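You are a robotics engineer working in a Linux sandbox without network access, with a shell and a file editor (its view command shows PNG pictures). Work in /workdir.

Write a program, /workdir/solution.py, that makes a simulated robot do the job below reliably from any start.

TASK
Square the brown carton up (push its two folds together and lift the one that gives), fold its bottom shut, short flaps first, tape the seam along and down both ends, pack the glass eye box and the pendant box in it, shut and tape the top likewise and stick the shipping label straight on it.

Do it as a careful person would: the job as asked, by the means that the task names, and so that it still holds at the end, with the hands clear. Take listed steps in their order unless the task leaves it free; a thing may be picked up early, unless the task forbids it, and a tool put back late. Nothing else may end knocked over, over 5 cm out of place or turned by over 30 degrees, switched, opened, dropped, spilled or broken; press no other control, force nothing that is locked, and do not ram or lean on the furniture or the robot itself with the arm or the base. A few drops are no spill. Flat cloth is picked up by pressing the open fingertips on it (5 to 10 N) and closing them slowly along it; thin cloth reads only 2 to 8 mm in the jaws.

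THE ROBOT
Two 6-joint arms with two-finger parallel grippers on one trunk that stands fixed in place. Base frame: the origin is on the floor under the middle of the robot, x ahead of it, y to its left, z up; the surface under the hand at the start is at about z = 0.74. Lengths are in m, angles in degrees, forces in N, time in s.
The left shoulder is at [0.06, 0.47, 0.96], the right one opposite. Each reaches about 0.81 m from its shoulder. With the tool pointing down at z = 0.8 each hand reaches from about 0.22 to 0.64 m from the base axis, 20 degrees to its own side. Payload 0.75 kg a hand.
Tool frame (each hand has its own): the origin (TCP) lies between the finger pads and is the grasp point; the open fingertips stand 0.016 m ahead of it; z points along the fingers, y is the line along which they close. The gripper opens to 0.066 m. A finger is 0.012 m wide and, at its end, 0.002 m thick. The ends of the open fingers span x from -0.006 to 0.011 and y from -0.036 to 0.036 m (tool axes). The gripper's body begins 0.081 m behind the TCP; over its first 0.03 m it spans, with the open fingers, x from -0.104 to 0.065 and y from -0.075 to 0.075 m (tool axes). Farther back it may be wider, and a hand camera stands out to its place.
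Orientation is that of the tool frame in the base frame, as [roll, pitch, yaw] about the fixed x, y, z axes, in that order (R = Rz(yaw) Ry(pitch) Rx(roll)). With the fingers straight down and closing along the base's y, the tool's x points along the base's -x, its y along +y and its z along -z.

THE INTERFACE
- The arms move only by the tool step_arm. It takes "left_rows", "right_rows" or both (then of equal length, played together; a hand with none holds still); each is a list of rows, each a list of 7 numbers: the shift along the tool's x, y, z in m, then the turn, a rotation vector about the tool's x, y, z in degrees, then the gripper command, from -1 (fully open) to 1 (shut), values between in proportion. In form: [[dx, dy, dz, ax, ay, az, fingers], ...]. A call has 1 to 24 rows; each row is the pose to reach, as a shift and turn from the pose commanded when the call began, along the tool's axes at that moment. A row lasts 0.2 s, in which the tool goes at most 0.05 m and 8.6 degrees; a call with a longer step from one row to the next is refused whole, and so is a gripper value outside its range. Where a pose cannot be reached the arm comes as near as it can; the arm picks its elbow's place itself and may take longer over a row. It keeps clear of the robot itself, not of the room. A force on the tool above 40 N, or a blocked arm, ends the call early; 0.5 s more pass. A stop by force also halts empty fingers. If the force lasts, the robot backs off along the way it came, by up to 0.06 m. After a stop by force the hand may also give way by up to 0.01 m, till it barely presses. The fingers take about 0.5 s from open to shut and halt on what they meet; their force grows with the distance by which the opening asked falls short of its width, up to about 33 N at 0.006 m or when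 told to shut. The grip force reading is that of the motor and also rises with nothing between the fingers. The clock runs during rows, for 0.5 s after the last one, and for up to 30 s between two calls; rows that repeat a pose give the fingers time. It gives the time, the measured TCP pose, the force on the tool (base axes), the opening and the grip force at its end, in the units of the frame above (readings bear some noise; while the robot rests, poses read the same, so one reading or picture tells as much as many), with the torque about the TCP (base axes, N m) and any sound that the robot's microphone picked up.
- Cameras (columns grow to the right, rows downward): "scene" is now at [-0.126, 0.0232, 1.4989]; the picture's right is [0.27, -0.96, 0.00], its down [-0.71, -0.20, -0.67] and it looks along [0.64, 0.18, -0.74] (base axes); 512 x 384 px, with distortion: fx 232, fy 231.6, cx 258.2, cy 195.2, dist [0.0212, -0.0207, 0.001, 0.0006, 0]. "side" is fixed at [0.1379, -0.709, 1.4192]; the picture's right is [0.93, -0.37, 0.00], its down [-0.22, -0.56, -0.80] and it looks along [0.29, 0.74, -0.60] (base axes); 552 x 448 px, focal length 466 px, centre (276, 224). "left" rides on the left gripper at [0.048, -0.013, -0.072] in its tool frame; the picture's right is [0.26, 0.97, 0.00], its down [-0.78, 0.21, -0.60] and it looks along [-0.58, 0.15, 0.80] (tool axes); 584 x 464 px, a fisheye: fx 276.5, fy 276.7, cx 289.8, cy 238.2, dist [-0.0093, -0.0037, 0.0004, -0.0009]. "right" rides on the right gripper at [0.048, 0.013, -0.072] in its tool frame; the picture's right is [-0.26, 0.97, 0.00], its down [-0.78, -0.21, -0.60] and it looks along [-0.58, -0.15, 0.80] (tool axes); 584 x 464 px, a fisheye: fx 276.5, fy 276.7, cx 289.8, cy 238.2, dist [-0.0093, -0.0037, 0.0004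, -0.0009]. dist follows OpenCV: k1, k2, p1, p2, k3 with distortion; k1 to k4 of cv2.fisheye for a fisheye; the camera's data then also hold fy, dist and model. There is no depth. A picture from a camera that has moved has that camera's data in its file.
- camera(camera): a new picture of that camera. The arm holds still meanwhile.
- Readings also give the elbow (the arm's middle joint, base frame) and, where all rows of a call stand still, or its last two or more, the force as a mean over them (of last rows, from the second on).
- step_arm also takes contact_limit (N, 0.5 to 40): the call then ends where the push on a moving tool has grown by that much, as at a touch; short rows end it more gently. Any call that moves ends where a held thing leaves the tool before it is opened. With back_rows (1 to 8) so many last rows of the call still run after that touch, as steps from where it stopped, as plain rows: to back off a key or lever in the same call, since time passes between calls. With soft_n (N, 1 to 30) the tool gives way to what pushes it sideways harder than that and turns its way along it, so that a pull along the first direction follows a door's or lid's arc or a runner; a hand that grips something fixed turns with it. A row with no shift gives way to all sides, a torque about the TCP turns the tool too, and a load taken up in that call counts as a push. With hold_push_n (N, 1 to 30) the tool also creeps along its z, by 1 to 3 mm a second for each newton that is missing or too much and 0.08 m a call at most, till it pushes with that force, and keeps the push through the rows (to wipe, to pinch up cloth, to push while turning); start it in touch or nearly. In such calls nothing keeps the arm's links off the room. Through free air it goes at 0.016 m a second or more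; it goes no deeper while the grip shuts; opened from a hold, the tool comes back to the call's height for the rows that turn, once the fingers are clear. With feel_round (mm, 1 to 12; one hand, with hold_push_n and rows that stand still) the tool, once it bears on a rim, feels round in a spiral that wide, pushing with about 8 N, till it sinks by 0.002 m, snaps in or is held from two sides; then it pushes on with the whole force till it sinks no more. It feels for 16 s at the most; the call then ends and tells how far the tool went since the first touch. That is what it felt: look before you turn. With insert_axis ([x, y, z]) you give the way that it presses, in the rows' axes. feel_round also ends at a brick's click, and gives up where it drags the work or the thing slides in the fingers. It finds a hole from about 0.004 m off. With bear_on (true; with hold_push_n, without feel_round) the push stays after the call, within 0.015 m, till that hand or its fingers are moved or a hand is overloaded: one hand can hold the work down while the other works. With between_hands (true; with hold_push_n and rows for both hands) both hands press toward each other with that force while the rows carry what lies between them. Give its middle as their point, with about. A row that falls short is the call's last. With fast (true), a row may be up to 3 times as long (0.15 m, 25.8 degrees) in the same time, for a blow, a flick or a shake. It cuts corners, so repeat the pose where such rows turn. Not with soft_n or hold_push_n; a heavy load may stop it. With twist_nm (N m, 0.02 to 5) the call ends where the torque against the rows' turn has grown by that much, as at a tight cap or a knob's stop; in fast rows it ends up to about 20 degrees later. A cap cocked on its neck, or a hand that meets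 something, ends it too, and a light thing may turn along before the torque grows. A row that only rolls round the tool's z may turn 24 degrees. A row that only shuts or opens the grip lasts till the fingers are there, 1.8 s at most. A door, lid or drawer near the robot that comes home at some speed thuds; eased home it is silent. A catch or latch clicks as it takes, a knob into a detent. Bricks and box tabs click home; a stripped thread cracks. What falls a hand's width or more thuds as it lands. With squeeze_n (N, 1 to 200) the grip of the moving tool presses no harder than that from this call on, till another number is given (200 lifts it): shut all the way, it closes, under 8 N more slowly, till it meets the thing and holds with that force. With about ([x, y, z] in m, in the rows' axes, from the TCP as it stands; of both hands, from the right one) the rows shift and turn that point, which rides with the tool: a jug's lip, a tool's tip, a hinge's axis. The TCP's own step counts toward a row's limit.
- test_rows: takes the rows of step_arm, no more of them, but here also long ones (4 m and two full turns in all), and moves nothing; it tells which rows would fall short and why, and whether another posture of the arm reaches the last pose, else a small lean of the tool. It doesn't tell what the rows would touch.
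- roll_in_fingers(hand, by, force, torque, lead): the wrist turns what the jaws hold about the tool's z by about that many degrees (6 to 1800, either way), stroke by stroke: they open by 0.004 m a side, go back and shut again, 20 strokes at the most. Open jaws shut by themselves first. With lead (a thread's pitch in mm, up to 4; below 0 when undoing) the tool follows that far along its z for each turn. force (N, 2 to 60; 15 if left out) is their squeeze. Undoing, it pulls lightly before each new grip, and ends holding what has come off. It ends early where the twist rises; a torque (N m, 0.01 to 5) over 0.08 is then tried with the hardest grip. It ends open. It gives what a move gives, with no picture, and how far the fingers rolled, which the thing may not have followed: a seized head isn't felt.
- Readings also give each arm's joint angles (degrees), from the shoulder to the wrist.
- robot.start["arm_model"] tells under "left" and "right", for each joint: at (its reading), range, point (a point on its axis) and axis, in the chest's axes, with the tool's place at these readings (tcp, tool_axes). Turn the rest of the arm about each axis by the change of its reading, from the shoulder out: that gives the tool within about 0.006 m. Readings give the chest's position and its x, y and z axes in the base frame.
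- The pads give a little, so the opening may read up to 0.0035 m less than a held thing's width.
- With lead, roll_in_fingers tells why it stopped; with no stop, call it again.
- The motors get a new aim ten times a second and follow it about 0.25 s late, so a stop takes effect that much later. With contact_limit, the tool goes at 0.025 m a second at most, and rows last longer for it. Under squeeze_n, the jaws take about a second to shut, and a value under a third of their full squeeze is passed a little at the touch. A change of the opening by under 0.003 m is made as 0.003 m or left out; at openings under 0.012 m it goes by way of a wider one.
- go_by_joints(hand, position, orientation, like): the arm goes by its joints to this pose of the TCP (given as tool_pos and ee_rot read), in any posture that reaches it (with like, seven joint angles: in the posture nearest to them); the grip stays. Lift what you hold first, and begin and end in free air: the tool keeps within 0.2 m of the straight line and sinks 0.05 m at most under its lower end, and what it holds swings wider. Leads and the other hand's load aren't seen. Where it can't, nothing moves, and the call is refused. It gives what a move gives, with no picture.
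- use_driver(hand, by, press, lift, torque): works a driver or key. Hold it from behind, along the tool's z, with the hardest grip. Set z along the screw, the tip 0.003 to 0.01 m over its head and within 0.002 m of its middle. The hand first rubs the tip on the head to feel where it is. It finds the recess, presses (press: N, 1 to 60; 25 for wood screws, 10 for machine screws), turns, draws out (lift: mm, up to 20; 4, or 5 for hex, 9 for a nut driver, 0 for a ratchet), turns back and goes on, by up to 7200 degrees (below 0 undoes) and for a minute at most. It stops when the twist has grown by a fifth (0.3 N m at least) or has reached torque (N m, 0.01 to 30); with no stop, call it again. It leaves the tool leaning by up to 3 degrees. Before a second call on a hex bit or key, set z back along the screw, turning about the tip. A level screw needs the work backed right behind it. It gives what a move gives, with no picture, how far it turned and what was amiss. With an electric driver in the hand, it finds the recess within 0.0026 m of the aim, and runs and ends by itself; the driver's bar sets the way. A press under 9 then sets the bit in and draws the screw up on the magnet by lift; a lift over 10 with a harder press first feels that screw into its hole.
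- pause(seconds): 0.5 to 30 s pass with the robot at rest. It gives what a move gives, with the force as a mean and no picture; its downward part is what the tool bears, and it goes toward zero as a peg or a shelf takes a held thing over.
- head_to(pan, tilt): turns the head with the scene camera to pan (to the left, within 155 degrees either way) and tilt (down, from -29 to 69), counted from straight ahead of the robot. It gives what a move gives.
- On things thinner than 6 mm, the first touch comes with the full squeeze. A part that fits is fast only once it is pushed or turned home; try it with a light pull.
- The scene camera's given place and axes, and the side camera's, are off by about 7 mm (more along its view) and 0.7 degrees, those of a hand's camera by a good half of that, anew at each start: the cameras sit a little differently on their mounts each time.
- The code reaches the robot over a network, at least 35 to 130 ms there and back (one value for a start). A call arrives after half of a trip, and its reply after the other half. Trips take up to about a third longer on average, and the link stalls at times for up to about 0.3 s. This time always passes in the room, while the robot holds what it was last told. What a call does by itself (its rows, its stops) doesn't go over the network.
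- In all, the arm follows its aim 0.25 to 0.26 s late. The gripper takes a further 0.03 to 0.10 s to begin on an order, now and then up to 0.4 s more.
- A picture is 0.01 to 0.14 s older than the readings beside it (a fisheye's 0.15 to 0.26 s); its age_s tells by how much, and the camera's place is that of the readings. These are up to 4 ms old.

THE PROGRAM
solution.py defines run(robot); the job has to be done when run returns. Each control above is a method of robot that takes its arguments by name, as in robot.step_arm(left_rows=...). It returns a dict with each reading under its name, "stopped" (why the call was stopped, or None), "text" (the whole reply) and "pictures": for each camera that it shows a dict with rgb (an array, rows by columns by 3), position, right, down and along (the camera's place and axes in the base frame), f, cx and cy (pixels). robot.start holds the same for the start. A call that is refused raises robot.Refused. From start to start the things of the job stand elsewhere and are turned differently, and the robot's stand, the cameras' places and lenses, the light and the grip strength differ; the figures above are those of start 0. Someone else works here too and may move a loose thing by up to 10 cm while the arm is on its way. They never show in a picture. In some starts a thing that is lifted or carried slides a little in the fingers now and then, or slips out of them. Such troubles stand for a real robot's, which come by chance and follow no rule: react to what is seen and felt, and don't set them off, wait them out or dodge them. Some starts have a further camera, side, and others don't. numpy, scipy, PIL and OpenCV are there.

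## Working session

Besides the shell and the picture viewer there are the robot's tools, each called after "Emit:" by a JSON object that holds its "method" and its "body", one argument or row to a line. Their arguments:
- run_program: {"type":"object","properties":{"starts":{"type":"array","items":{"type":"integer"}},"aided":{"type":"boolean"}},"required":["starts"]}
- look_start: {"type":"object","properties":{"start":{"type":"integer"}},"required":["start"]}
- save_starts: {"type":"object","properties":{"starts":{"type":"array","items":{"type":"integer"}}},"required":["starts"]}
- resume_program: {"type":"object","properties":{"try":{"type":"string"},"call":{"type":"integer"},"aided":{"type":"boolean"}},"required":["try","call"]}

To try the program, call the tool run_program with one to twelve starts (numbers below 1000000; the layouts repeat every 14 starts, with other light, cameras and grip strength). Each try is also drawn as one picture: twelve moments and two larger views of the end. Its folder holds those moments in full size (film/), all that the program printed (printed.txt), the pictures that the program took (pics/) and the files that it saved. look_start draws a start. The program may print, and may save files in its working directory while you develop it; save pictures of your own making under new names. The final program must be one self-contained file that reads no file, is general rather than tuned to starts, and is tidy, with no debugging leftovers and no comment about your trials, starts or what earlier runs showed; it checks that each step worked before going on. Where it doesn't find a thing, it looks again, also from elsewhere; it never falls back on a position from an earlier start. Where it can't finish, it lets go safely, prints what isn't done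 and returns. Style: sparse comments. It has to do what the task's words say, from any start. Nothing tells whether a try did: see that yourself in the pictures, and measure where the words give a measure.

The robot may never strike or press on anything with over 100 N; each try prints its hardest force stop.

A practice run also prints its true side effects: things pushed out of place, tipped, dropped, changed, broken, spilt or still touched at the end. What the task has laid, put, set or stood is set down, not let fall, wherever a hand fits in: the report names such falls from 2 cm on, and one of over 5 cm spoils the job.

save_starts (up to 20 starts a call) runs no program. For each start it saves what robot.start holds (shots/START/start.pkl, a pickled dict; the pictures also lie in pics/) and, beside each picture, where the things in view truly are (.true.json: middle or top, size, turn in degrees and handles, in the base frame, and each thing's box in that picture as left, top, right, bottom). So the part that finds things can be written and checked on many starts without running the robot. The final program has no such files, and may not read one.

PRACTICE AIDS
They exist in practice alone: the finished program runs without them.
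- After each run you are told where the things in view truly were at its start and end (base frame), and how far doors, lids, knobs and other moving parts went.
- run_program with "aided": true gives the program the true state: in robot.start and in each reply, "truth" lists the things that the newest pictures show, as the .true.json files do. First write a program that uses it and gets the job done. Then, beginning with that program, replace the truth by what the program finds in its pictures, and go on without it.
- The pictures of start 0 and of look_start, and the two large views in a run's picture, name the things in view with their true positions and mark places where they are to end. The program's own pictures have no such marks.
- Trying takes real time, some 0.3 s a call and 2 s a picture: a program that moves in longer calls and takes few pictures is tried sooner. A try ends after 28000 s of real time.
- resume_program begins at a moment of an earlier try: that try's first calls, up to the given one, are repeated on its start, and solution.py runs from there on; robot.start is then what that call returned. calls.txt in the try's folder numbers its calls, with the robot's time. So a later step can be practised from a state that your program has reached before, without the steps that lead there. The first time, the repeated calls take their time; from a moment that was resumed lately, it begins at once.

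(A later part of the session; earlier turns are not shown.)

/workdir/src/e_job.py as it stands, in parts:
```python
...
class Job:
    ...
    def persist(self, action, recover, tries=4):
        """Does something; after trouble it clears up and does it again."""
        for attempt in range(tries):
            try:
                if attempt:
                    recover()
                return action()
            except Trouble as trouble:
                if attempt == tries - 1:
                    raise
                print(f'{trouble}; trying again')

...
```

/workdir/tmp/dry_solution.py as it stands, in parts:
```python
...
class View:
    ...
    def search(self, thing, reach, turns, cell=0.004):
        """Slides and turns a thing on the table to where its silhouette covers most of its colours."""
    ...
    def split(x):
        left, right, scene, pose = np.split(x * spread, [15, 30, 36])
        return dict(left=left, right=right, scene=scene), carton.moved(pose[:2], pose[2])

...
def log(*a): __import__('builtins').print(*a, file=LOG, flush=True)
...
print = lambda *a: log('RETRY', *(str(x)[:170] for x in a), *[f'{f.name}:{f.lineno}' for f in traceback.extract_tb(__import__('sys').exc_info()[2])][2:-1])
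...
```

```bash
cd /workdir; W=230 ./errs 099; for s in 1 2 5 6 7 10 11 13 17 18 23 26; do echo "== $s"; grep -E "STEP|RETRY" runs/099_start$s/log.txt | awk '/STEP/{s=$2;next}{print s": "$0}' | sed 's/RETRY//; s/; trying again//; s/persist:[0-9]*//; s/<lambda>:[0-9]*//' | cut -c1-130; done
```

```text
099_start1 18 stick_label 
099_start2 1 erect ('stopped in row 9 (right hand): the force on the tool passed its limit at 42 N (') erect:1178 persist:900 attempt:1168 square_up:1090 play:1734 play:304
099_start5 18 stick_label 
099_start6 18 stick_label 
099_start7 6 half_turn ('the carton does not turn') half_turn:1430 slide_to:1426
099_start10 6 half_turn ('the carton does not turn') half_turn:1430 slide_to:1426
099_start11 5 tape_half ('the tape gun is not in the jaws') tape_half:1573 persist:899 <lambda>:1573 disarm:1478 put_gun_back:1466 check_gun:1460 <lambda>:1819 check_hold:327
099_start13 18 stick_label 
099_start17 7 tape_half ('the tape did not take on the end wall') tape_half:1572 persist:900 <lambda>:1572 lay_tape:1537
099_start18 18 stick_label 
099_start23 18 stick_label 
099_start26 7 tape_half ('the tape did not tear off where it should') tape_half:1572 persist:900 <lambda>:1572 lay_tape:1560
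== 1
5:  the tape did not tear off where it should
7:  the tape did not tear off where it should
10:  stopped in row 2 (left hand): the force on the tool passed its limit at 54 N (the readings are from after the stop); the comm
11:  the flap is not in the jaws pinch:331 
14:  the tape did not tear off where it should
14:  the tape did not tear off where it should
== 2
1:  the carton did not open
1:  the carton did not open
1:  the carton did not open
1:  stopped in row 9 (right hand): the force on the tool passed its limit at 42 N (the readings are from after the stop); the comm
== 5
7:  the tape did not tear off where it should
11:  the flap is not in the jaws pinch:331 
14:  the tape did not tear off where it should
== 6
7:  the tape did not tear off where it should
7:  stopped in row 7 (right hand): the held thing left the tool; the commanded pose is now the measured one disarm:1478 put_gun_ba
11:  the flap is not in the jaws pinch:331 
== 7
1:  the carton did not open
== 10
== 11
5:  stopped in row 1 (right hand): the force on the tool passed its limit at 40 N (the readings are from after the stop); the comm
5:  the tape gun is not in the jaws disarm:1478 put_gun_back:1466 check_gun:1460 
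5:  the tape gun is not in the jaws disarm:1478 put_gun_back:1466 check_gun:1460 
5:  the tape gun is not in the jaws disarm:1478 put_gun_back:1466 check_gun:1460 
== 13
1:  the carton did not open
11:  the flap is not in the jaws pinch:331 
14:  the tape did not tear off where it should
16:  the tape did not tear off where it should
== 17
1:  stopped in row 14 (left hand): the force on the tool passed its limit at 40 N (the readings are from after the stop); the comm
1:  stopped in row 16 (left hand): the force on the tool passed its limit at 40 N (the readings are from after the stop); the comm
7:  the tape did not take on the end wall
7:  the tape did not take on the end wall
7:  the tape did not tear off where it should
7:  the tape did not tear off where it should
7:  the tape did not tear off where it should
== 18
9:  the glass eye box is not in the jaws put_box_in:1616 pick_box:1605 check_box:1613 
11:  the flap is not in the jaws pinch:331 
== 23
5:  the tape did not tear off where it should
7:  the tape did not tear off where it should
7:  the tape did not tear off where it should
7:  stopped in row 19 (right hand): the held thing left the tool; the commanded pose is now the measured one bring_gun:1515 travel
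11:  the flap is not in the jaws pinch:331 
14:  the tape did not tear off where it should
14:  stopped in row 6 (right hand): the held thing left the tool; the commanded pose is now the measured one settle:339 move:317 l
== 26
1:  stopped in row 22 (left hand): the force on the tool passed its limit at 40 N (the readings are from after the stop); the comm
5:  the tape did not tear off where it should
5:  the tape did not tear off where it should
7:  the tape did not tear off where it should
7:  the tape did not tear off where it should
7:  the tape did not tear off where it should
7:  the tape did not tear off where it should
7:  the tape did not tear off where it should
```

```bash
cd /workdir; cat > tmp/pieces.py <<'E'
import re,glob,sys
for f in sorted(sum([glob.glob(f'/workdir/runs/{r}_start*/log.txt') for r in sys.argv[1:]],[]),key=lambda f:int(f.split('start')[1].split('/')[0])):
    out=None; step=0
    def flush(t=''):
        global out
        if out: print(out,t)
        out=None
    for l in open(f):
        if l.startswith('STEP'): flush(); step=l.split()[1]
        m=re.search(r'SEE \d+ (REJECTED )?s q1.00.* e(\S+) vs prior (\S+)',l)
        if m: flush(); out=f"{f.split('start')[1].split('/')[0]}/{step} e{m[2] if abs(int(m[2].split(',')[1]))<25 else '?'} "
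        if not out: continue
        m=re.search(r'GUN \d+ (\w+) true (\S+) dip(\d+) \| model (\S+)',l)
        if m:
            t,mo=[list(map(int,m[i].split(','))) for i in (2,4)]
            if m[1] in('press','hop'): out+=f"{m[1][0]}{t[0]},{t[2]} " if t[0]>70 else m[1][0]+'? '
            else: out+=m[1][0]+' '
        m=re.match(r'\d+ \d+s r.* w\S+ (.*)',l)
        if m: out+=''.join(x[0].upper() for x in re.findall('rip|snap',m[1]))+'.'
        if l.startswith(('RETRY','ERROR')): flush('FAIL '+l[6:30])
    flush()
E
python3 tmp/pieces.py 099 | sed 's/\.\.\.*/../g' | cut -c1-130
```

```text
1/5 e0,-5,-2 ..R.p120,-46 .r .h99,17 SR.d RR.t R.S. FAIL the tape did not tear of
1/5 e-2,-6,1 ..R.p120,-41 .r .h103,22 .d RRR.t R.S.. 
1/7 e-3,-4,1 ..R.p120,-42 .r .h101,22 SR.d RR.t R.S. FAIL the tape did not tear of
1/7 e-2,-4,0 ..R.p119,-40 .r R.h102,19 .d RR.t R.S.. 
1/14 e3,-5,-2 ..R.p119,-36 .r .h101,22 .d SRR.t R.S. FAIL the tape did not tear of
1/14 e3,-5,-2 ..R.p119,-35 .r .h99,21 .d SRR.t RR.S. FAIL the tape did not tear of
1/14 e3,-6,-2 ..R.p120,-37 .r R.h97,24 .d RR.t RR.S.. 
1/16 e3,-3,-2 ..R.p120,-39 R.r R.h100,19 .d RR.t R.S.. 
5/5 e-9,-4,-1 ..R.p121,-40 .r .h103,22 .d RRR.t R.S.. 
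5/7 e-11,-4,1 ..R.p120,-39 .r .h98,19 SR.d RR.t R.S. FAIL the tape did not tear of
5/7 e-2,-2,-3 ..R.p121,-37 .r .h102,23 R.d RR.t R.S.. 
5/14 e-2,0,-3 ..R.p120,-31 .r .h100,26 .d SR.t .S. FAIL the tape did not tear of
5/14 e-4,-3,-3 ..R.p120,-36 .r R.h100,20 R.d RR.t R.S.. 
5/16 e-1,-1,-3 ..R.p119,-34 .r .h101,22 .d RRR.t R.S.. 
6/5 e-3,1,-2 ..R.p120,-39 R.r .h100,21 R.d RR.t R.S.. 
6/7 e-8,-6,2 ..R.p119,-41 .r .h102,17 SR.d RRR.t R.S. FAIL the tape did not tear of
6/7 e0,2,-4 ..R.p119,-33 .r R.h100,29 .d R.t R.S.. 
6/14 e0,-2,-3 ..R.p119,-36 .r .h103,21 R.d RR.t R.S.. 
6/16 e-1,-2,-1 ..R.p118,-32 R.r R.h98,25 .d RR.t R.S.. 
7/5 e-12,-6,-2 ..R.p120,-38 .r R.h101,23 .d RR.t R.S.. 
10/5 e-5,-10,-2 ..R.p120,-39 .r R.h102,20 .d RR.t R.S.. 
11/5 e-11,3,1 ..R.p119,-38 RR.r .h99,21 R.d RR.t R.S.. FAIL stopped in row 1 (right 
13/5 e-12,-8,1 ..R.p120,-40 .r .h102,19 R.d RR.t R.S.. 
13/7 e-4,1,-2 ..R.p121,-35 .r R.h101,27 .d RR.t R.S.. 
13/14 e-2,0,-2 ..R.p119,-33 .r .h98,25 .d SRR.t RR.S. FAIL the tape did not tear of
13/14 e-5,0,-1 ..R.p121,-35 R.r R.h101,24 .d RR.t RR.S.. 
13/16 e0,-1,-3 ..R.p119,-35 .r .h100,26 .d SRR.t RR.S. FAIL the tape did not tear of
13/16 e-3,0,-3 ..R.p120,-36 .r R.h99,26 .d RR.t R.S.. 
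17/5 e1,0,-3 ..R..R.p120,-35 .r R.h101,15 .d RR.t .S.. 
17/7 e? .. FAIL the tape did not take on
17/7 e? .. FAIL the tape did not take on
17/7 e? ..R.p? .r .h? .d SRR.t R.S. FAIL the tape did not tear of
17/7 e? ..R.p? .r .h? SR.d RR.t R.S. FAIL the tape did not tear of
17/7 e? ..R.p? .r .h? .d .t S.RS. FAIL the tape did not tear of
17/7 e? .. FAIL Trouble('the tape did no
18/5 e-4,1,-2 ..R.p120,-37 .r R.h101,26 .d RR.t R.S.. 
18/7 e-2,0,-2 ..R.p120,-36 .r R.h101,27 .d RR.t R.S.. 
18/14 e0,1,-4 ..R.p120,-33 R.r R.h99,26 .d R.t RR.S.. 
18/16 e0,0,-4 ..R.p120,-32 .r R.h100,24 .d RR.t R.S.. 
23/5 e-4,-2,0 ..R.p119,-42 .r .h100,19 SR.d RR.t R.S. FAIL the tape did not tear of
23/5 e-6,-2,0 ..R.p121,-41 .r R.h102,18 .d RR.t R.S.. 
23/7 e-14,-4,4 ..R.p120,-43 .r .h96,15 SR.d R.t R.S. FAIL the tape did not tear of
23/7 e-9,-5,1 ..R.p120,-44 .r .h102,20 SR.d RR.t R.S. FAIL the tape did not tear of
23/7 e-4,1,0 ..R.p125,-39 .r .h88,23 R.d RR.t R.S.. 
23/14 e-3,-2,0 ..R.p119,-38 .r .h103,18 .d SRR.t R.S. FAIL the tape did not tear of
23/14 e-6,-7,2 ..R.p119,-40 .r R.h100,15 .d RRR.t R.S.. FAIL stopped in row 6 (right 
23/16 e-5,-5,0 ..R.p121,-41 .r .h102,19 R.d RR.t R.S.. 
26/5 e-5,2,-1 ..R.p119,-39 .r .h100,16 SR.d R.t R.S. FAIL the tape did not tear of
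26/5 e-6,0,0 ..R.p120,-39 .r .h100,16 .d SRR.t R.S. FAIL the tape did not tear of
26/5 e-6,0,-1 ..R.p120,-39 .r R.h100,22 .d RR.t R.S.. 
26/7 e-5,1,-2 ..R.p120,-39 .r .h101,21 .d SRRR.t R.S. FAIL the tape did not tear of
26/7 e-10,-2,0 ..R.p120,-43 .r .h99,14 .d SRRR.t R.S. FAIL the tape did not tear of
26/7 e-2,3,-3 ..R.p120,-39 .r .h100,20 SR.d RRR.t R.S. FAIL the tape did not tear of
26/7 e-6,3,-1 ..R.p119,-38 .r .h101,23 .d SRRR.t R.S. FAIL the tape did not tear of
26/7 e-8,1,0 ..R.p121,-39 .r .h99,16 SR.d RR.t R.S. FAIL the tape did not tear of
26/7 e-7,-1,-1 ..R.p119,-40 .r .h101,14 SR.d RR.t R.S. FAIL Trouble('the tape did no
```

```bash
cd /workdir; ls; wc -l src/*.py
```

```text
dev
dr
errs
lg
pics
runs
shots
solution.py
src
start0
tmp
  158 src/a_geo.py
  224 src/b_rig.py
  197 src/c_things.py
  278 src/d_eyes.py
   63 src/dry.py
  855 src/e_job.py
   12 src/mk.py
    4 src/sub.py
   35 src/x1.py
   10 src/xh.py
  157 src/z_dev.py
 1993 total
```

```bash
cd /workdir/src; cat e_job.py | sed -n 1,480p
```

```text
# ---------------------------------------------------------------- the job

PARK = {h: (np.array([0.30, 0.33 * s, 1.05]), tool(-35 * s, 10), OPEN) for h, s in SIDE.items()}
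FOLD_SPOT, FOLD_AZ = (0.39, -0.08), -88
TAPE_SPOT, TAPE_AZ = (0.375, -0.075), -43.5
FLIP_SPOT = (0.395, -0.095)
PACK_SPOT = (0.37, -0.06)
VIEWPOINTS = [(39, 43, 50, 8, 68, -143), (81, 45, 58, -62, 76, -112), (68, 12, 115, -91, 32, -67), (66, 32, 68, 0, 80, 36),
              (37, 16, 109, 81, 45, 39), (29, 38, 72, 61, 81, 42), (70, 35, 65, -4, 61, 101), (36, 47, 45, 35, 66, 148)]
GAZES = (0, 48), (0, 48), (-25, 48), (25, 48), (0, 62)
AJAR = jaws(0.052)
WALL_DIP, TOP_DIP = 37, 75
LABEL_ASIDE = 0.042
PACK_TILT, BOX_BITE, BOX_SQUEEZE = 26, 0.006, 11
ON_WALL, ON_TOP = HALF_LONG + CARD / 2 + ROLLER, CARD / 2 + ROLLER


def both(poses):
    """Turns a list of poses for both hands into a list for each hand."""
    return {hand: [pose[hand] for pose in poses] for hand in SIDE}


def has_moved(before, now, by=0.02):
    (a, A, _), (b, B, _) = before.panels()[0], now.panels()[0]
    return np.linalg.norm(a - b) > by or np.linalg.norm(rotvec(A.T @ B)) > 12


class Job:
    def __init__(self, robot):
        self.rig = Rig(robot)
        self.eyes = Eyes(self.rig)
        self.carton, self.things = None, {}
        self.ground, self.push = dict.fromkeys(SIDE, 0.0), 22
        self.armed, self.gun_home, self.gun_squeeze = False, None, 18

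    def persist(self, action, recover, tries=4):
        """Does something; after trouble it clears up and does it again."""
        for attempt in range(tries):
            try:
                if attempt:
                    recover()
                return action()
            except Trouble as trouble:
                if attempt == tries - 1:
                    raise
                print(f'{trouble}; trying again')

    # ------------------------------------------------------------ looking

    def find(self, name, guesses, **search):
        for gaze in GAZES:
            self.rig.turn_head(*gaze)
            thing = self.eyes.find(guesses, **search)
            if thing is not None:
                return thing
        raise Trouble(f'the {name} is not to be seen')

    def look(self, **flaps):
        self.carton = self.find('carton', [self.carton.with_flaps(**flaps)])
        return self.carton

    def look_all_over(self, name):
        self.things[name] = self.find(name, self.things[name].tumbled(), reach=0.3, turns=range(-90, 90, 9))
        return self.things[name]

    def hover(self, poses, by_way_of=None):
        """Goes to poses(carton), and follows the carton if it is moved meanwhile."""
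        for _ in range(3):
            before = self.carton
            if by_way_of:
                self.travel(**by_way_of(before))
                self.rig.line(**poses(before))
            else:
                self.travel(**poses(before))
            if not has_moved(before, self.look()):
                return self.carton
        raise Trouble('the carton does not stay put')

    def close_in(self, name, hand, reach_for):
        """Runs reach_for(thing) and looks with that hand's camera, till the thing is where it was expected."""
        for _ in range(3):
            before = self.things[name]
            plan, now = reach_for(before), self.eyes.find([before], hand)
            if now is None:
                self.park(hand)
                self.look_all_over(name)
                continue
            self.things[name] = now
            if not has_moved(before, now):
                return plan
        raise Trouble(f'the {name} does not stay put')

    def survey(self):
        """Finds the flat carton, calibrates the arms and the scene camera on it, and finds the other things."""
        rig, eyes = self.rig, self.eyes
        rig.travel(**PARK)
        flat = Carton(np.array([0.41, 0, TABLE + HALF_WIDE + CARD / 2]), -90, 90).with_shear(FLAT)
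        self.carton = flat = self.find('carton', [flat], reach=0.25, turns=range(-48, 49, 6))
        views = [eyes.view()]
        for hand, arm in rig.arms.items():
            swing = -SIDE[hand] * heading(flat.centre - shoulder(hand)) - 55
            for q in VIEWPOINTS:
                rig.travel(**{hand: arm.pose(q + swing * np.eye(6)[0])})
                rig.pause(0.5)
                views.append(eyes.view(hand))
            rig.travel(**{hand: PARK[hand]})
            if has_moved(flat, self.look(), 0.006):
                raise Trouble('the carton was moved')
        cals, self.carton = calibrate(views, flat)
        eyes.head = cals['scene']
        for hand, arm in rig.arms.items():
            arm.recalibrate(cals[hand])
        self.things = {'tape gun': Gun(np.array([0.5, -0.36, GUN_HEIGHT]), np.eye(3)), 'label': Feeder(np.array([0.5, 0.2]), 0, LABEL),
                       **{name: Block(np.array([0.42, 0.2]), 0, *BOXES[name]) for name in BOXES}}
        for name, guess in self.things.items():
            self.things[name] = self.find(name, [guess], reach=0.25, turns=range(-90, 90, 9))

    # ------------------------------------------------------------ keeping clear

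    def room(self, hand, poses, skip=None):
        """The gap between the hand, with the gun if it has it, and the things at each of these poses."""
        armed = self.armed and hand == 'right'
        load = surface(hanging_gun(np.zeros(3), np.eye(3))) if armed else np.empty((0, 3))
        points = np.array([np.vstack([hand_points(p, R, grip), p + load @ R.T]) for p, R, grip in poses])
        things = [thing for name, thing in self.things.items() if name not in (skip, self.armed and 'tape gun')]
        panels = [PLATFORM, *(panel for thing in (self.carton, *things) for panel in thing.panels())]
        return np.min([box_distance(points, *panel).min(1) for panel in panels], 0)

    def detour(self, hand, target):
        """Where a long move has to start and end in order to pass over the things."""
        arm = self.rig.arms[hand]
        ends = arm.complete(), arm.complete(*target)
        wanted = np.minimum(self.room(hand, ends), 0.03) - 0.005
        best = -np.inf, ends
        for lifts in sorted(product((0, 0.06, 0.12, 0.2), repeat=2), key=sum):
            vias = [arm.complete(p + lift * Z, R, grip) for (p, R, grip), lift in zip(ends, lifts)]
            start, end = (arm.joints(p, R) for p, R, _ in vias)
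            if min(joint_margin(start), joint_margin(end)) < (4 if any(lifts) else 0):
                continue
            way = [(mix(p, via[0], t), via[1], grip) for (p, _, grip), via in zip(ends, vias) for t in (0.3, 0.6, 1)]
            way += [(*arm.pose(mix(start, end, t)), ends[1][2]) for t in np.linspace(0, 1, 16)]
            needed = [min(0.025, *(gap + 0.2 * np.linalg.norm(p - end[0]) for gap, end in zip(wanted, ends))) for p, _, _ in way]
            best = max(best, ((self.room(hand, way) - needed).min(), vias), key=lambda option: option[0])
            if best[0] >= 0:
                break
        self.note('detour', hand[0], int(1000 * best[0]), *[int(100.1 * (v[0][2] - e[0][2])) for v, e in zip(best[1], ends)])
        return best[1]

    def travel(self, pace=1.0, **targets):
        rig = self.rig
        vias = {hand: self.detour(hand, target) for hand, target in targets.items()}
        if rising := {h: first for h, (first, _) in vias.items() if first[0][2] > rig.arms[h].p[2]}:
            rig.line(0.032 * pace, **rising)
        rig.travel(pace, **{h: last for h, (_, last) in vias.items()})
        if sinking := {h: target for h, target in targets.items() if target[0][2] < rig.arms[h].p[2]}:
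            rig.line(0.032 * pace, **sinking)

    def bend_wrist(self, hand, up):
        arm = self.rig.arms[hand]
        if arm.wrist_up != up:
            self.travel(**{hand: arm.pose(np.array([25, -15, 115, 0, 16 if up else -16, 0.0]))})
            self.rig.cross_wrist(hand)

    def park(self, *hands):
        for hand in hands:
            self.bend_wrist(hand, up=False)
        self.travel(**{hand: PARK[hand] for hand in hands})

    def withdraw(self, *hands):
        """Lets go, backs away and parks."""
        rig = self.rig
        for hand in hands:
            arm = rig.arms[hand]
            rig.move(hand, (None, None, min(arm.grip, AJAR) if arm.width > 0.0008 else None), hold=3, squeeze_n=200)
        with suppress(Trouble):
            rig.line(0.012, **{hand: (rig.arms[hand].p - 0.05 * rig.arms[hand].R[:, 2] + 0.01 * Z,) for hand in hands})
        self.park(*hands)

    # ------------------------------------------------------------ squaring up and turning over

    def square_up(self):
        """Pushes the folds together, the left one on its lower wall and the right one on its upper, and lifts the right one."""
        rig, start = self.rig, self.carton.shear

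        def squared(angle):
            """While it opens, the carton moves to the right so that the left hand can lean out of its way."""
            carton = self.carton.with_shear(90)
            t, (x, y, _) = np.clip((angle - max(start, 25)) / 40, 0, 1), carton.centre
            return carton.moved(t * np.array([np.clip(x, 0.36, 0.42) - x, np.clip(-0.17 - y, -0.11, 0)]), t * (-90 - carton.az))

        def place(hand, u, z, force, angle):
            Q = rot(Z, squared(angle).az)
            p = np.array([*squared(angle).centre[:2], TABLE]) + Q @ [u, -0.008, z + self.ground[hand]]
            return p + rig.arms[hand].give(p, SIDE[hand] * force * Q[:, 0]), Q

        def left(u, z, force=0.0, tilt=12, angle=0):
            p, Q = place('left', u, z, force, angle)
            return by_tip(p, Q @ tool(0, tilt), SHUT)

        def right(u, z, force=0.0, angle=0):
            """One finger against the edge of the fold and the other just above the upper wall."""
            p, Q = place('right', u, z, force, angle)
            R = Q @ rot(Z, 30) @ rot(X, 17) @ tool(180, 0)
            return p - R @ [-0.0035, 0.033, 0.016], R, OPEN

        def fold(angle):
            return np.array([0.107 + 0.184 * cos(angle) + 0.004 * sin(angle), 0.184 * sin(angle) - 0.0065])

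        def opened(angle):
            force = np.interp(angle, (9, 18, 40, 60), (self.push, 15, 6, 3))
            z = np.interp(angle, (12, 20, 45, 76, 90), (-0.002, 0.005, 0.0045, 0.008, 0.016))
            return dict(left=left(-0.1125, z, force, np.interp(angle, (35, 90), (12, 56)), angle), right=right(*fold(angle), force, angle))

        def span():
            return (rig.right.tip() - rig.left.tip()) @ self.carton.R[:, 0]

        if start < 7:
            self.ground = dict.fromkeys(SIDE, 0.0)
            self.hover(lambda _: dict(left=left(-0.121, 0.05, tilt=3), right=right(0.305, 0.05)))
            rig.line(left=left(-0.121, 0.025, tilt=3), right=right(0.305, 0.025))
            rig.line(step=0.008, left=left(-0.121, 0.008, tilt=3), right=right(0.305, 0.008))
            self.ground = {hand: rig.touch_down(hand) - pose[0][2] for hand, pose in (('left', left(0, 0, tilt=3)), ('right', right(0, 0)))}
            rig.line(step=0.008, left=left(-0.119, 0.001, tilt=6), right=right(0.303, 0.001))
            rig.line(step=0.004, left=left(-0.1125, 0), right=right(0.291, 0))
            rig.line(step=0.004, left=left(-0.1125, -0.002, 9), right=right(0.291, 0, 9))
            flat = span()
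            rig.move('right', right(0.29, 0.016, 9), step=0.003)
            rig.line(step=0.003, hold=3, **opened(7))
            rig.play(both([opened(angle) for angle in np.arange(8, 21, 1.5)]))
            self.note('span', round(1000 * (flat - span()), 1))
            if flat - span() < 0.007:
                rig.play(both([opened(angle) for angle in np.arange(18, 1, -2)]))
                rig.line(step=0.006, left=left(-0.119, 0.004), right=right(0.303, 0.004))
                self.push += 3
                raise Trouble('the carton did not open')
        else:
            self.hover(lambda _: dict(left=left(-0.122, 0.06), right=right(*fold(start) + [0.018, 0.06])))
            rig.line(step=0.012, left=left(-0.122, 0.005), right=right(*fold(start) + [0.018, 0]))
            rig.line(step=0.004, **opened(start))
        rig.play(both([opened(angle) for angle in np.arange(22 if start < 7 else start, 90.1, 1.5)]))
        rig.line(step=0.003, left=left(-0.116, 0.011, 0, 56, 90), right=right(0.111, 0.1667, 0, 90))
        rig.shift('left', [0, 0.013, 0.003], step=0.002)
        rig.shift('left', [0, 0.025, 0.06])
        rig.shift('left', [0, 0.06, 0.08])
        self.carton = squared(90)
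        if self.look().shear < 60:
            raise Trouble('the carton fell flat again')

    def near_flaps(self, carton, grip, bend=0, back=0.0):
        return {h: carton.pinch(name, -bend, 0.05, -18, grip, back, 0.07) for h, name in zip(SIDE, 'LR')}

    def take_near_flaps(self, *hands):
        rig = self.rig

        def poses(carton, back=0.0):
            return {h: pose for h, pose in self.near_flaps(carton, AJAR, back=back).items() if h in hands}

        carton = self.hover(lambda carton: poses(carton, 0.05), lambda carton: poses(carton.raised(0.12), 0.06))
        rig.line(step=0.01, **poses(carton))
        rig.pinch(*hands)

    def set_creases(self):
        """Holds the carton folded past square for a while, so that it does not spring back flat."""
        rig = self.rig
        self.take_near_flaps('left')
        rig.shift('right', self.carton.R @ [0.05, 0.004, 0], step=0.006)
        rig.shift('right', self.carton.R @ [0.04, 0.09, 0])
        self.take_near_flaps('right')
        self.look()
        self.carton = carton = self.carton.with_shear(90).raised(0.008)
        square = self.near_flaps(carton, SHUT)
        rig.line(step=0.004, **square)

        def folded(shear):
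            inward = carton.R[:, 0] * HALF_LONG * (1 - sin(shear))
            return dict(left=(square['left'][0] + inward - 2 * HALF_LONG * cos(shear) * Z,), right=(square['right'][0] - inward,))

        way = [folded(shear) for shear in np.arange(90, 141, 5)]
        rig.play(both(way))
        rig.pause(12)
        rig.play(both(way[::-1]))
        rig.check_hold('flap', 0.0008, 0.012, *SIDE)
        self.look()

    def stand_up(self, spot, az):
        """Turns the end that the hands hold upward."""
        rig, carton = self.rig, self.carton
        below = WALL / 2 + (CARD / 2 if carton.far_end_shut else FLAP)
        carton = replace(carton, centre=np.array([*carton.centre[:2], TABLE + HALF_WIDE + 0.02]))
        rig.line(step=0.005, **self.near_flaps(carton, SHUT))
        way = [self.near_flaps(now, SHUT) for now in carton.way_to(FLIP_SPOT, -90)]
        for t in np.linspace(0, 1, 25)[1:]:
            pitch = 90 * (1 - t)
            height = TABLE + 0.02 + below * cos(pitch) + HALF_WIDE * sin(pitch)
            now = replace(carton, centre=np.array([*mix(FLIP_SPOT, spot, t), height]), pitch=pitch, az=mix(-90, az, t))
            way.append(self.near_flaps(now, SHUT, 42 * min(1, 1.5 * t)))
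        rig.play(both(way))
        now.centre[2] = TABLE + below
        rig.line(step=0.005, **self.near_flaps(now, SHUT, 42))
        rig.line(**self.near_flaps(now, SHUT, 24))
        rig.line(hold=2, **self.near_flaps(now, AJAR, 22))
        self.carton = now
        self.look(L=-21, R=-21)

    def erect(self):
        """Brings the flat carton to stand square, bottom up."""
        def attempt():
            if self.carton.pitch:
                if self.carton.shear < 62:
                    self.square_up()
                self.set_creases()
                self.stand_up(FOLD_SPOT, FOLD_AZ)

        def recover():
            self.withdraw(*SIDE)
            lying = Carton(np.array([*self.carton.centre[:2], TABLE + HALF_WIDE + CARD / 2]), -90, 90)
            standing = Carton(np.array([*lying.centre[:2], TABLE + WALL / 2 + FLAP]), -90).with_flaps(L=-15, R=-15)
            self.carton = self.find('carton', [standing, *(lying.with_shear(s) for s in (FLAT, 18, 36, 56, 78))], reach=0.2)

        self.persist(attempt, recover, 5)

    def flip(self):
        """Squeezes the end walls between the fingertips and lays the carton down, open end toward the robot."""
        rig, carton = self.rig, self.carton

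        def hands(carton, gap):
            return {h: by_tip(carton.at(-s * (HALF_LONG + CARD / 2 + gap), -0.055, -WALL / 2),
                              carton.R @ rot(X, 45) @ tool(90 - 90 * s, 90), OPEN) for h, s in SIDE.items()}

        for hand in SIDE:
            self.bend_wrist(hand, up=True)
        carton = self.hover(lambda carton: hands(carton, 0.025), lambda carton: hands(carton.raised(0.12), 0.025))
        rig.line(step=0.006, **hands(carton, -0.012))
        way = [hands(carton.raised(0.02 * t), -0.012) for t in (0.25, 0.5, 0.75, 1)]
        for t in np.linspace(0, 1, 25)[1:]:
            height = TABLE + 0.02 + (WALL / 2 + FLAP) * cos(90 * t) + HALF_WIDE * sin(90 * t)
            now = replace(carton, centre=np.array([*mix(carton.centre[:2], FLIP_SPOT, t), height]), pitch=-90 * t)
            way.append(hands(now, -0.012))
        rig.play(both(way))
        now.centre[2] = TABLE + HALF_WIDE
        rig.line(step=0.005, **hands(now, -0.012))
        rig.line(step=0.008, **hands(now, 0.025))
        self.carton = Carton(now.centre, now.az, 90, far_end_shut=True)
        rig.line(**{h: (arm.p + [0, 0.03 * SIDE[h], 0.17],) for h, arm in rig.arms.items()})
        self.park(*SIDE)
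        self.look()

    def turn_over(self):
        """Stands the carton on its taped bottom."""
        rig = self.rig

        def attempt():
            if not self.carton.far_end_shut:
                self.slide_to(TAPE_SPOT, -90)
                self.park(*SIDE)
                self.flip()
            if self.carton.pitch:
                self.take_near_flaps(*SIDE)
                self.stand_up(PACK_SPOT, -90)
                rig.line(**{h: (arm.p - 0.06 * arm.R[:, 2] + [-0.02, 0.01 * SIDE[h], 0],) for h, arm in rig.arms.items()})
                self.park(*SIDE)

        def recover():
            self.withdraw(*SIDE)
            xy = self.carton.centre[:2]
            upside_down = Carton(np.array([*xy, TABLE + WALL / 2 + FLAP]), -90, flaps=dict.fromkeys(FLAPS, 90.0))
            self.carton = self.find('carton', [
                *(upside_down.moved((0, 0), by) for by in (0, 60, 120)),
                Carton(np.array([*xy, TABLE + HALF_WIDE + CARD / 2]), -90, 90, far_end_shut=True),
                Carton(np.array([*xy, TABLE + WALL / 2 + CARD / 2]), -90, far_end_shut=True).with_flaps(L=-15, R=-15)], reach=0.2)

        self.persist(attempt, recover)

    # ------------------------------------------------------------ folding

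    def fold_short_flaps(self):
        rig = self.rig

        def hands(carton, left, right, grip, back=0.0):
            return dict(left=carton.pinch('L', left, 0.03, 0, grip, back), right=carton.pinch('R', right, 0.04, 36, grip, back))

        def take():
            if np.linalg.norm(rig.left.p - self.carton.centre) > 0.25:
                self.hover(lambda carton: hands(carton, carton.flaps['L'], carton.flaps['R'], AJAR, 0.06))
            rig.line(step=0.015, **hands(self.carton, self.carton.flaps['L'], self.carton.flaps['R'], AJAR))
            rig.pinch(*SIDE)

        self.persist(take, lambda: (self.withdraw(*SIDE), self.look()))
        carton = self.carton.placed(FOLD_SPOT, FOLD_AZ)
        rig.line(step=0.01, **hands(carton.raised(0.003), -28, -22, SHUT))
        rig.line(**hands(carton.raised(-0.002), -30, -22, SHUT))
        rig.play({'right': [hands(carton, -30, t, SHUT)['right'] for t in (*np.linspace(-22, 46, 14), *np.linspace(46, 22, 6))]})
        rig.grip(hold=2, right=AJAR)
        rig.shift('right', -0.06 * rig.right.R[:, 2])
        self.carton = carton
        carton = self.look(L=-30, R=20)

        def on_right(angle):
            rest = (95 - angle) / 75
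            return carton.push('R', angle, 0.07, 0.016, carton.R @ rot(Y, min(95 - angle, 22)) @ tool(-90, 1 + 12 * rest))

        def on_left(angle):
            return carton.push('L', angle, 0.078 - 0.028 * max(0, angle / 95), 0.008, carton.R @ tool(0, 48))

        rig.move('right', carton.push('R', 22, 0.19, 0.016, rig.right.R, AJAR, 0.04))
        rig.travel(right=carton.push('R', 22, 0.15, 0.016, on_right(20)[1], SHUT, 0.04))
        rig.follow('right', [on_right(t) for t in np.linspace(0, 66, 10)])
        carton = self.look(R=64)

        # Half shut, the right flap backs the carton against the push on the left one.
        rig.move('left', carton.pinch('L', -21, 0.03, 0, AJAR), hold=2)
        rig.shift('left', 0.02 * Y - 0.05 * rig.left.R[:, 2])
        rig.move('left', carton.push('L', -21, 0.13, 0.008, on_left(0)[1], off=0.03))
        rig.follow('left', [on_left(t) for t in np.linspace(-42, 55, 13)])
        carton = self.look(L=50)
        rig.play(both([dict(left=on_left(mix(55, 95, t)), right=on_right(mix(66, 95, t))) for t in np.linspace(0.1, 1, 8)]))
        carton = self.look(L=85, R=94)

        # The right hand spreads its fingers over both flaps.
        way = []
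        for t in np.linspace(0, 1, 8):
            R = carton.R @ rot(Y, 7 * np.sqrt(abs(sin(180 * t)))) @ tool(-90, 1 + 11 * t)
            way.append(by_tip(carton.at(0.036, 0.016, -0.008) - R[:, 1] * 0.033 * t, R, 1 - 2 * t))
        rig.follow('right', way + way[-1:] * 2)
        rig.shift('left', carton.R @ [-0.04, 0, 0.03])
        rig.shift('left', carton.R @ [-0.04, 0, 0.04])
        self.look(L=90, R=95)

    def crease(self, hand, name, pinch, angle):
        """Bends a flap in a pinch, which leaves the light carton where it is, and lets it go at rest."""
        rig, start = self.rig, self.carton.flaps[name]

        def take():
            rig.travel(**{hand: pinch(start, AJAR, 0.05)})
            rig.move(hand, pinch(start, AJAR), step=0.012)
            rig.pinch(hand)

        self.persist(take, lambda: (rig.grip(**{hand: AJAR}), rig.move(hand, pinch(start, AJAR, 0.05)), self.look()))
        way = (*np.arange(start, angle, 4.5), *[angle] * 4, *np.arange(angle, 0.55 * angle, -5))
        rig.play({hand: [pinch(t, SHUT) for t in way]})
        rig.move(hand, pinch(angle / 2, AJAR), hold=2)
        rig.move(hand, pinch(angle / 2, AJAR, 0.055))
        return self.look(**{name: angle / 2})

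    def fold_long_flaps(self):
        rig = self.rig
        carton = self.crease('left', 'F', lambda t, grip, back=0.0: self.carton.pinch('F', t, -0.089, 70, grip, back, 0.07), 78)

        def near(angle):
            rest = (90 - angle) / 90
            return carton.R @ rot(X, 8 * rest) @ tool(0, 42 + 8 * rest)

        rig.travel(left=carton.push('F', 18, 0.075, -0.135, near(18), AJAR))
        rig.follow('left', [carton.push('F', t, 0.07, -0.075, near(t)) for t in np.linspace(18, 98, 14)])
        carton = self.look(F=90)

        def far_pinch(angle, grip, back=0.0):
            p, R, _ = self.carton.pinch('K', angle, 0.076, -9, grip, back, 0.078)
            return p, R @ rot(Z, 180), grip

        rig.move('right', by_tip(carton.at(0.035, 0.016, 0.03), carton.R @ rot(Y, 12) @ tool(-90, 8), SHUT), step=0.015)
        rig.move('right', by_tip(carton.at(0.08, 0.02, 0.125), carton.R @ rot(Y, 25) @ tool(-110, 0)))
        carton = self.crease('right', 'K', far_pinch, 57)

        def far(angle):
            rest = (90 - angle) / 90
            return carton.R @ rot(X, -14 * rest) @ tool(180, 22 + 16 * rest)

        rig.move('right', carton.push('K', 8, 0.135, 0.075, far(8), AJAR))
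        rig.follow('right', [carton.push('K', t, 0.075 - 0.012 * t / 90, 0.066, far(t)) for t in np.linspace(8, 97, 16)])
        carton = self.look(K=90)

        # The right hand spreads its fingers over the seam, and the left one takes its place.
        way = []
        for t in np.linspace(0, 1, 8):
            R = carton.R @ rot(X, -8 * np.sqrt(abs(sin(180 * t)))) @ tool(180, 22 + 13 * t)
            way.append(by_tip(carton.at(0.07, 0.033, -0.005) + R[:, 1] * 0.033 * t, R, 1 - 2 * t))
        rig.follow('right', way + way[-1:] * 2)
        self.seat()
```

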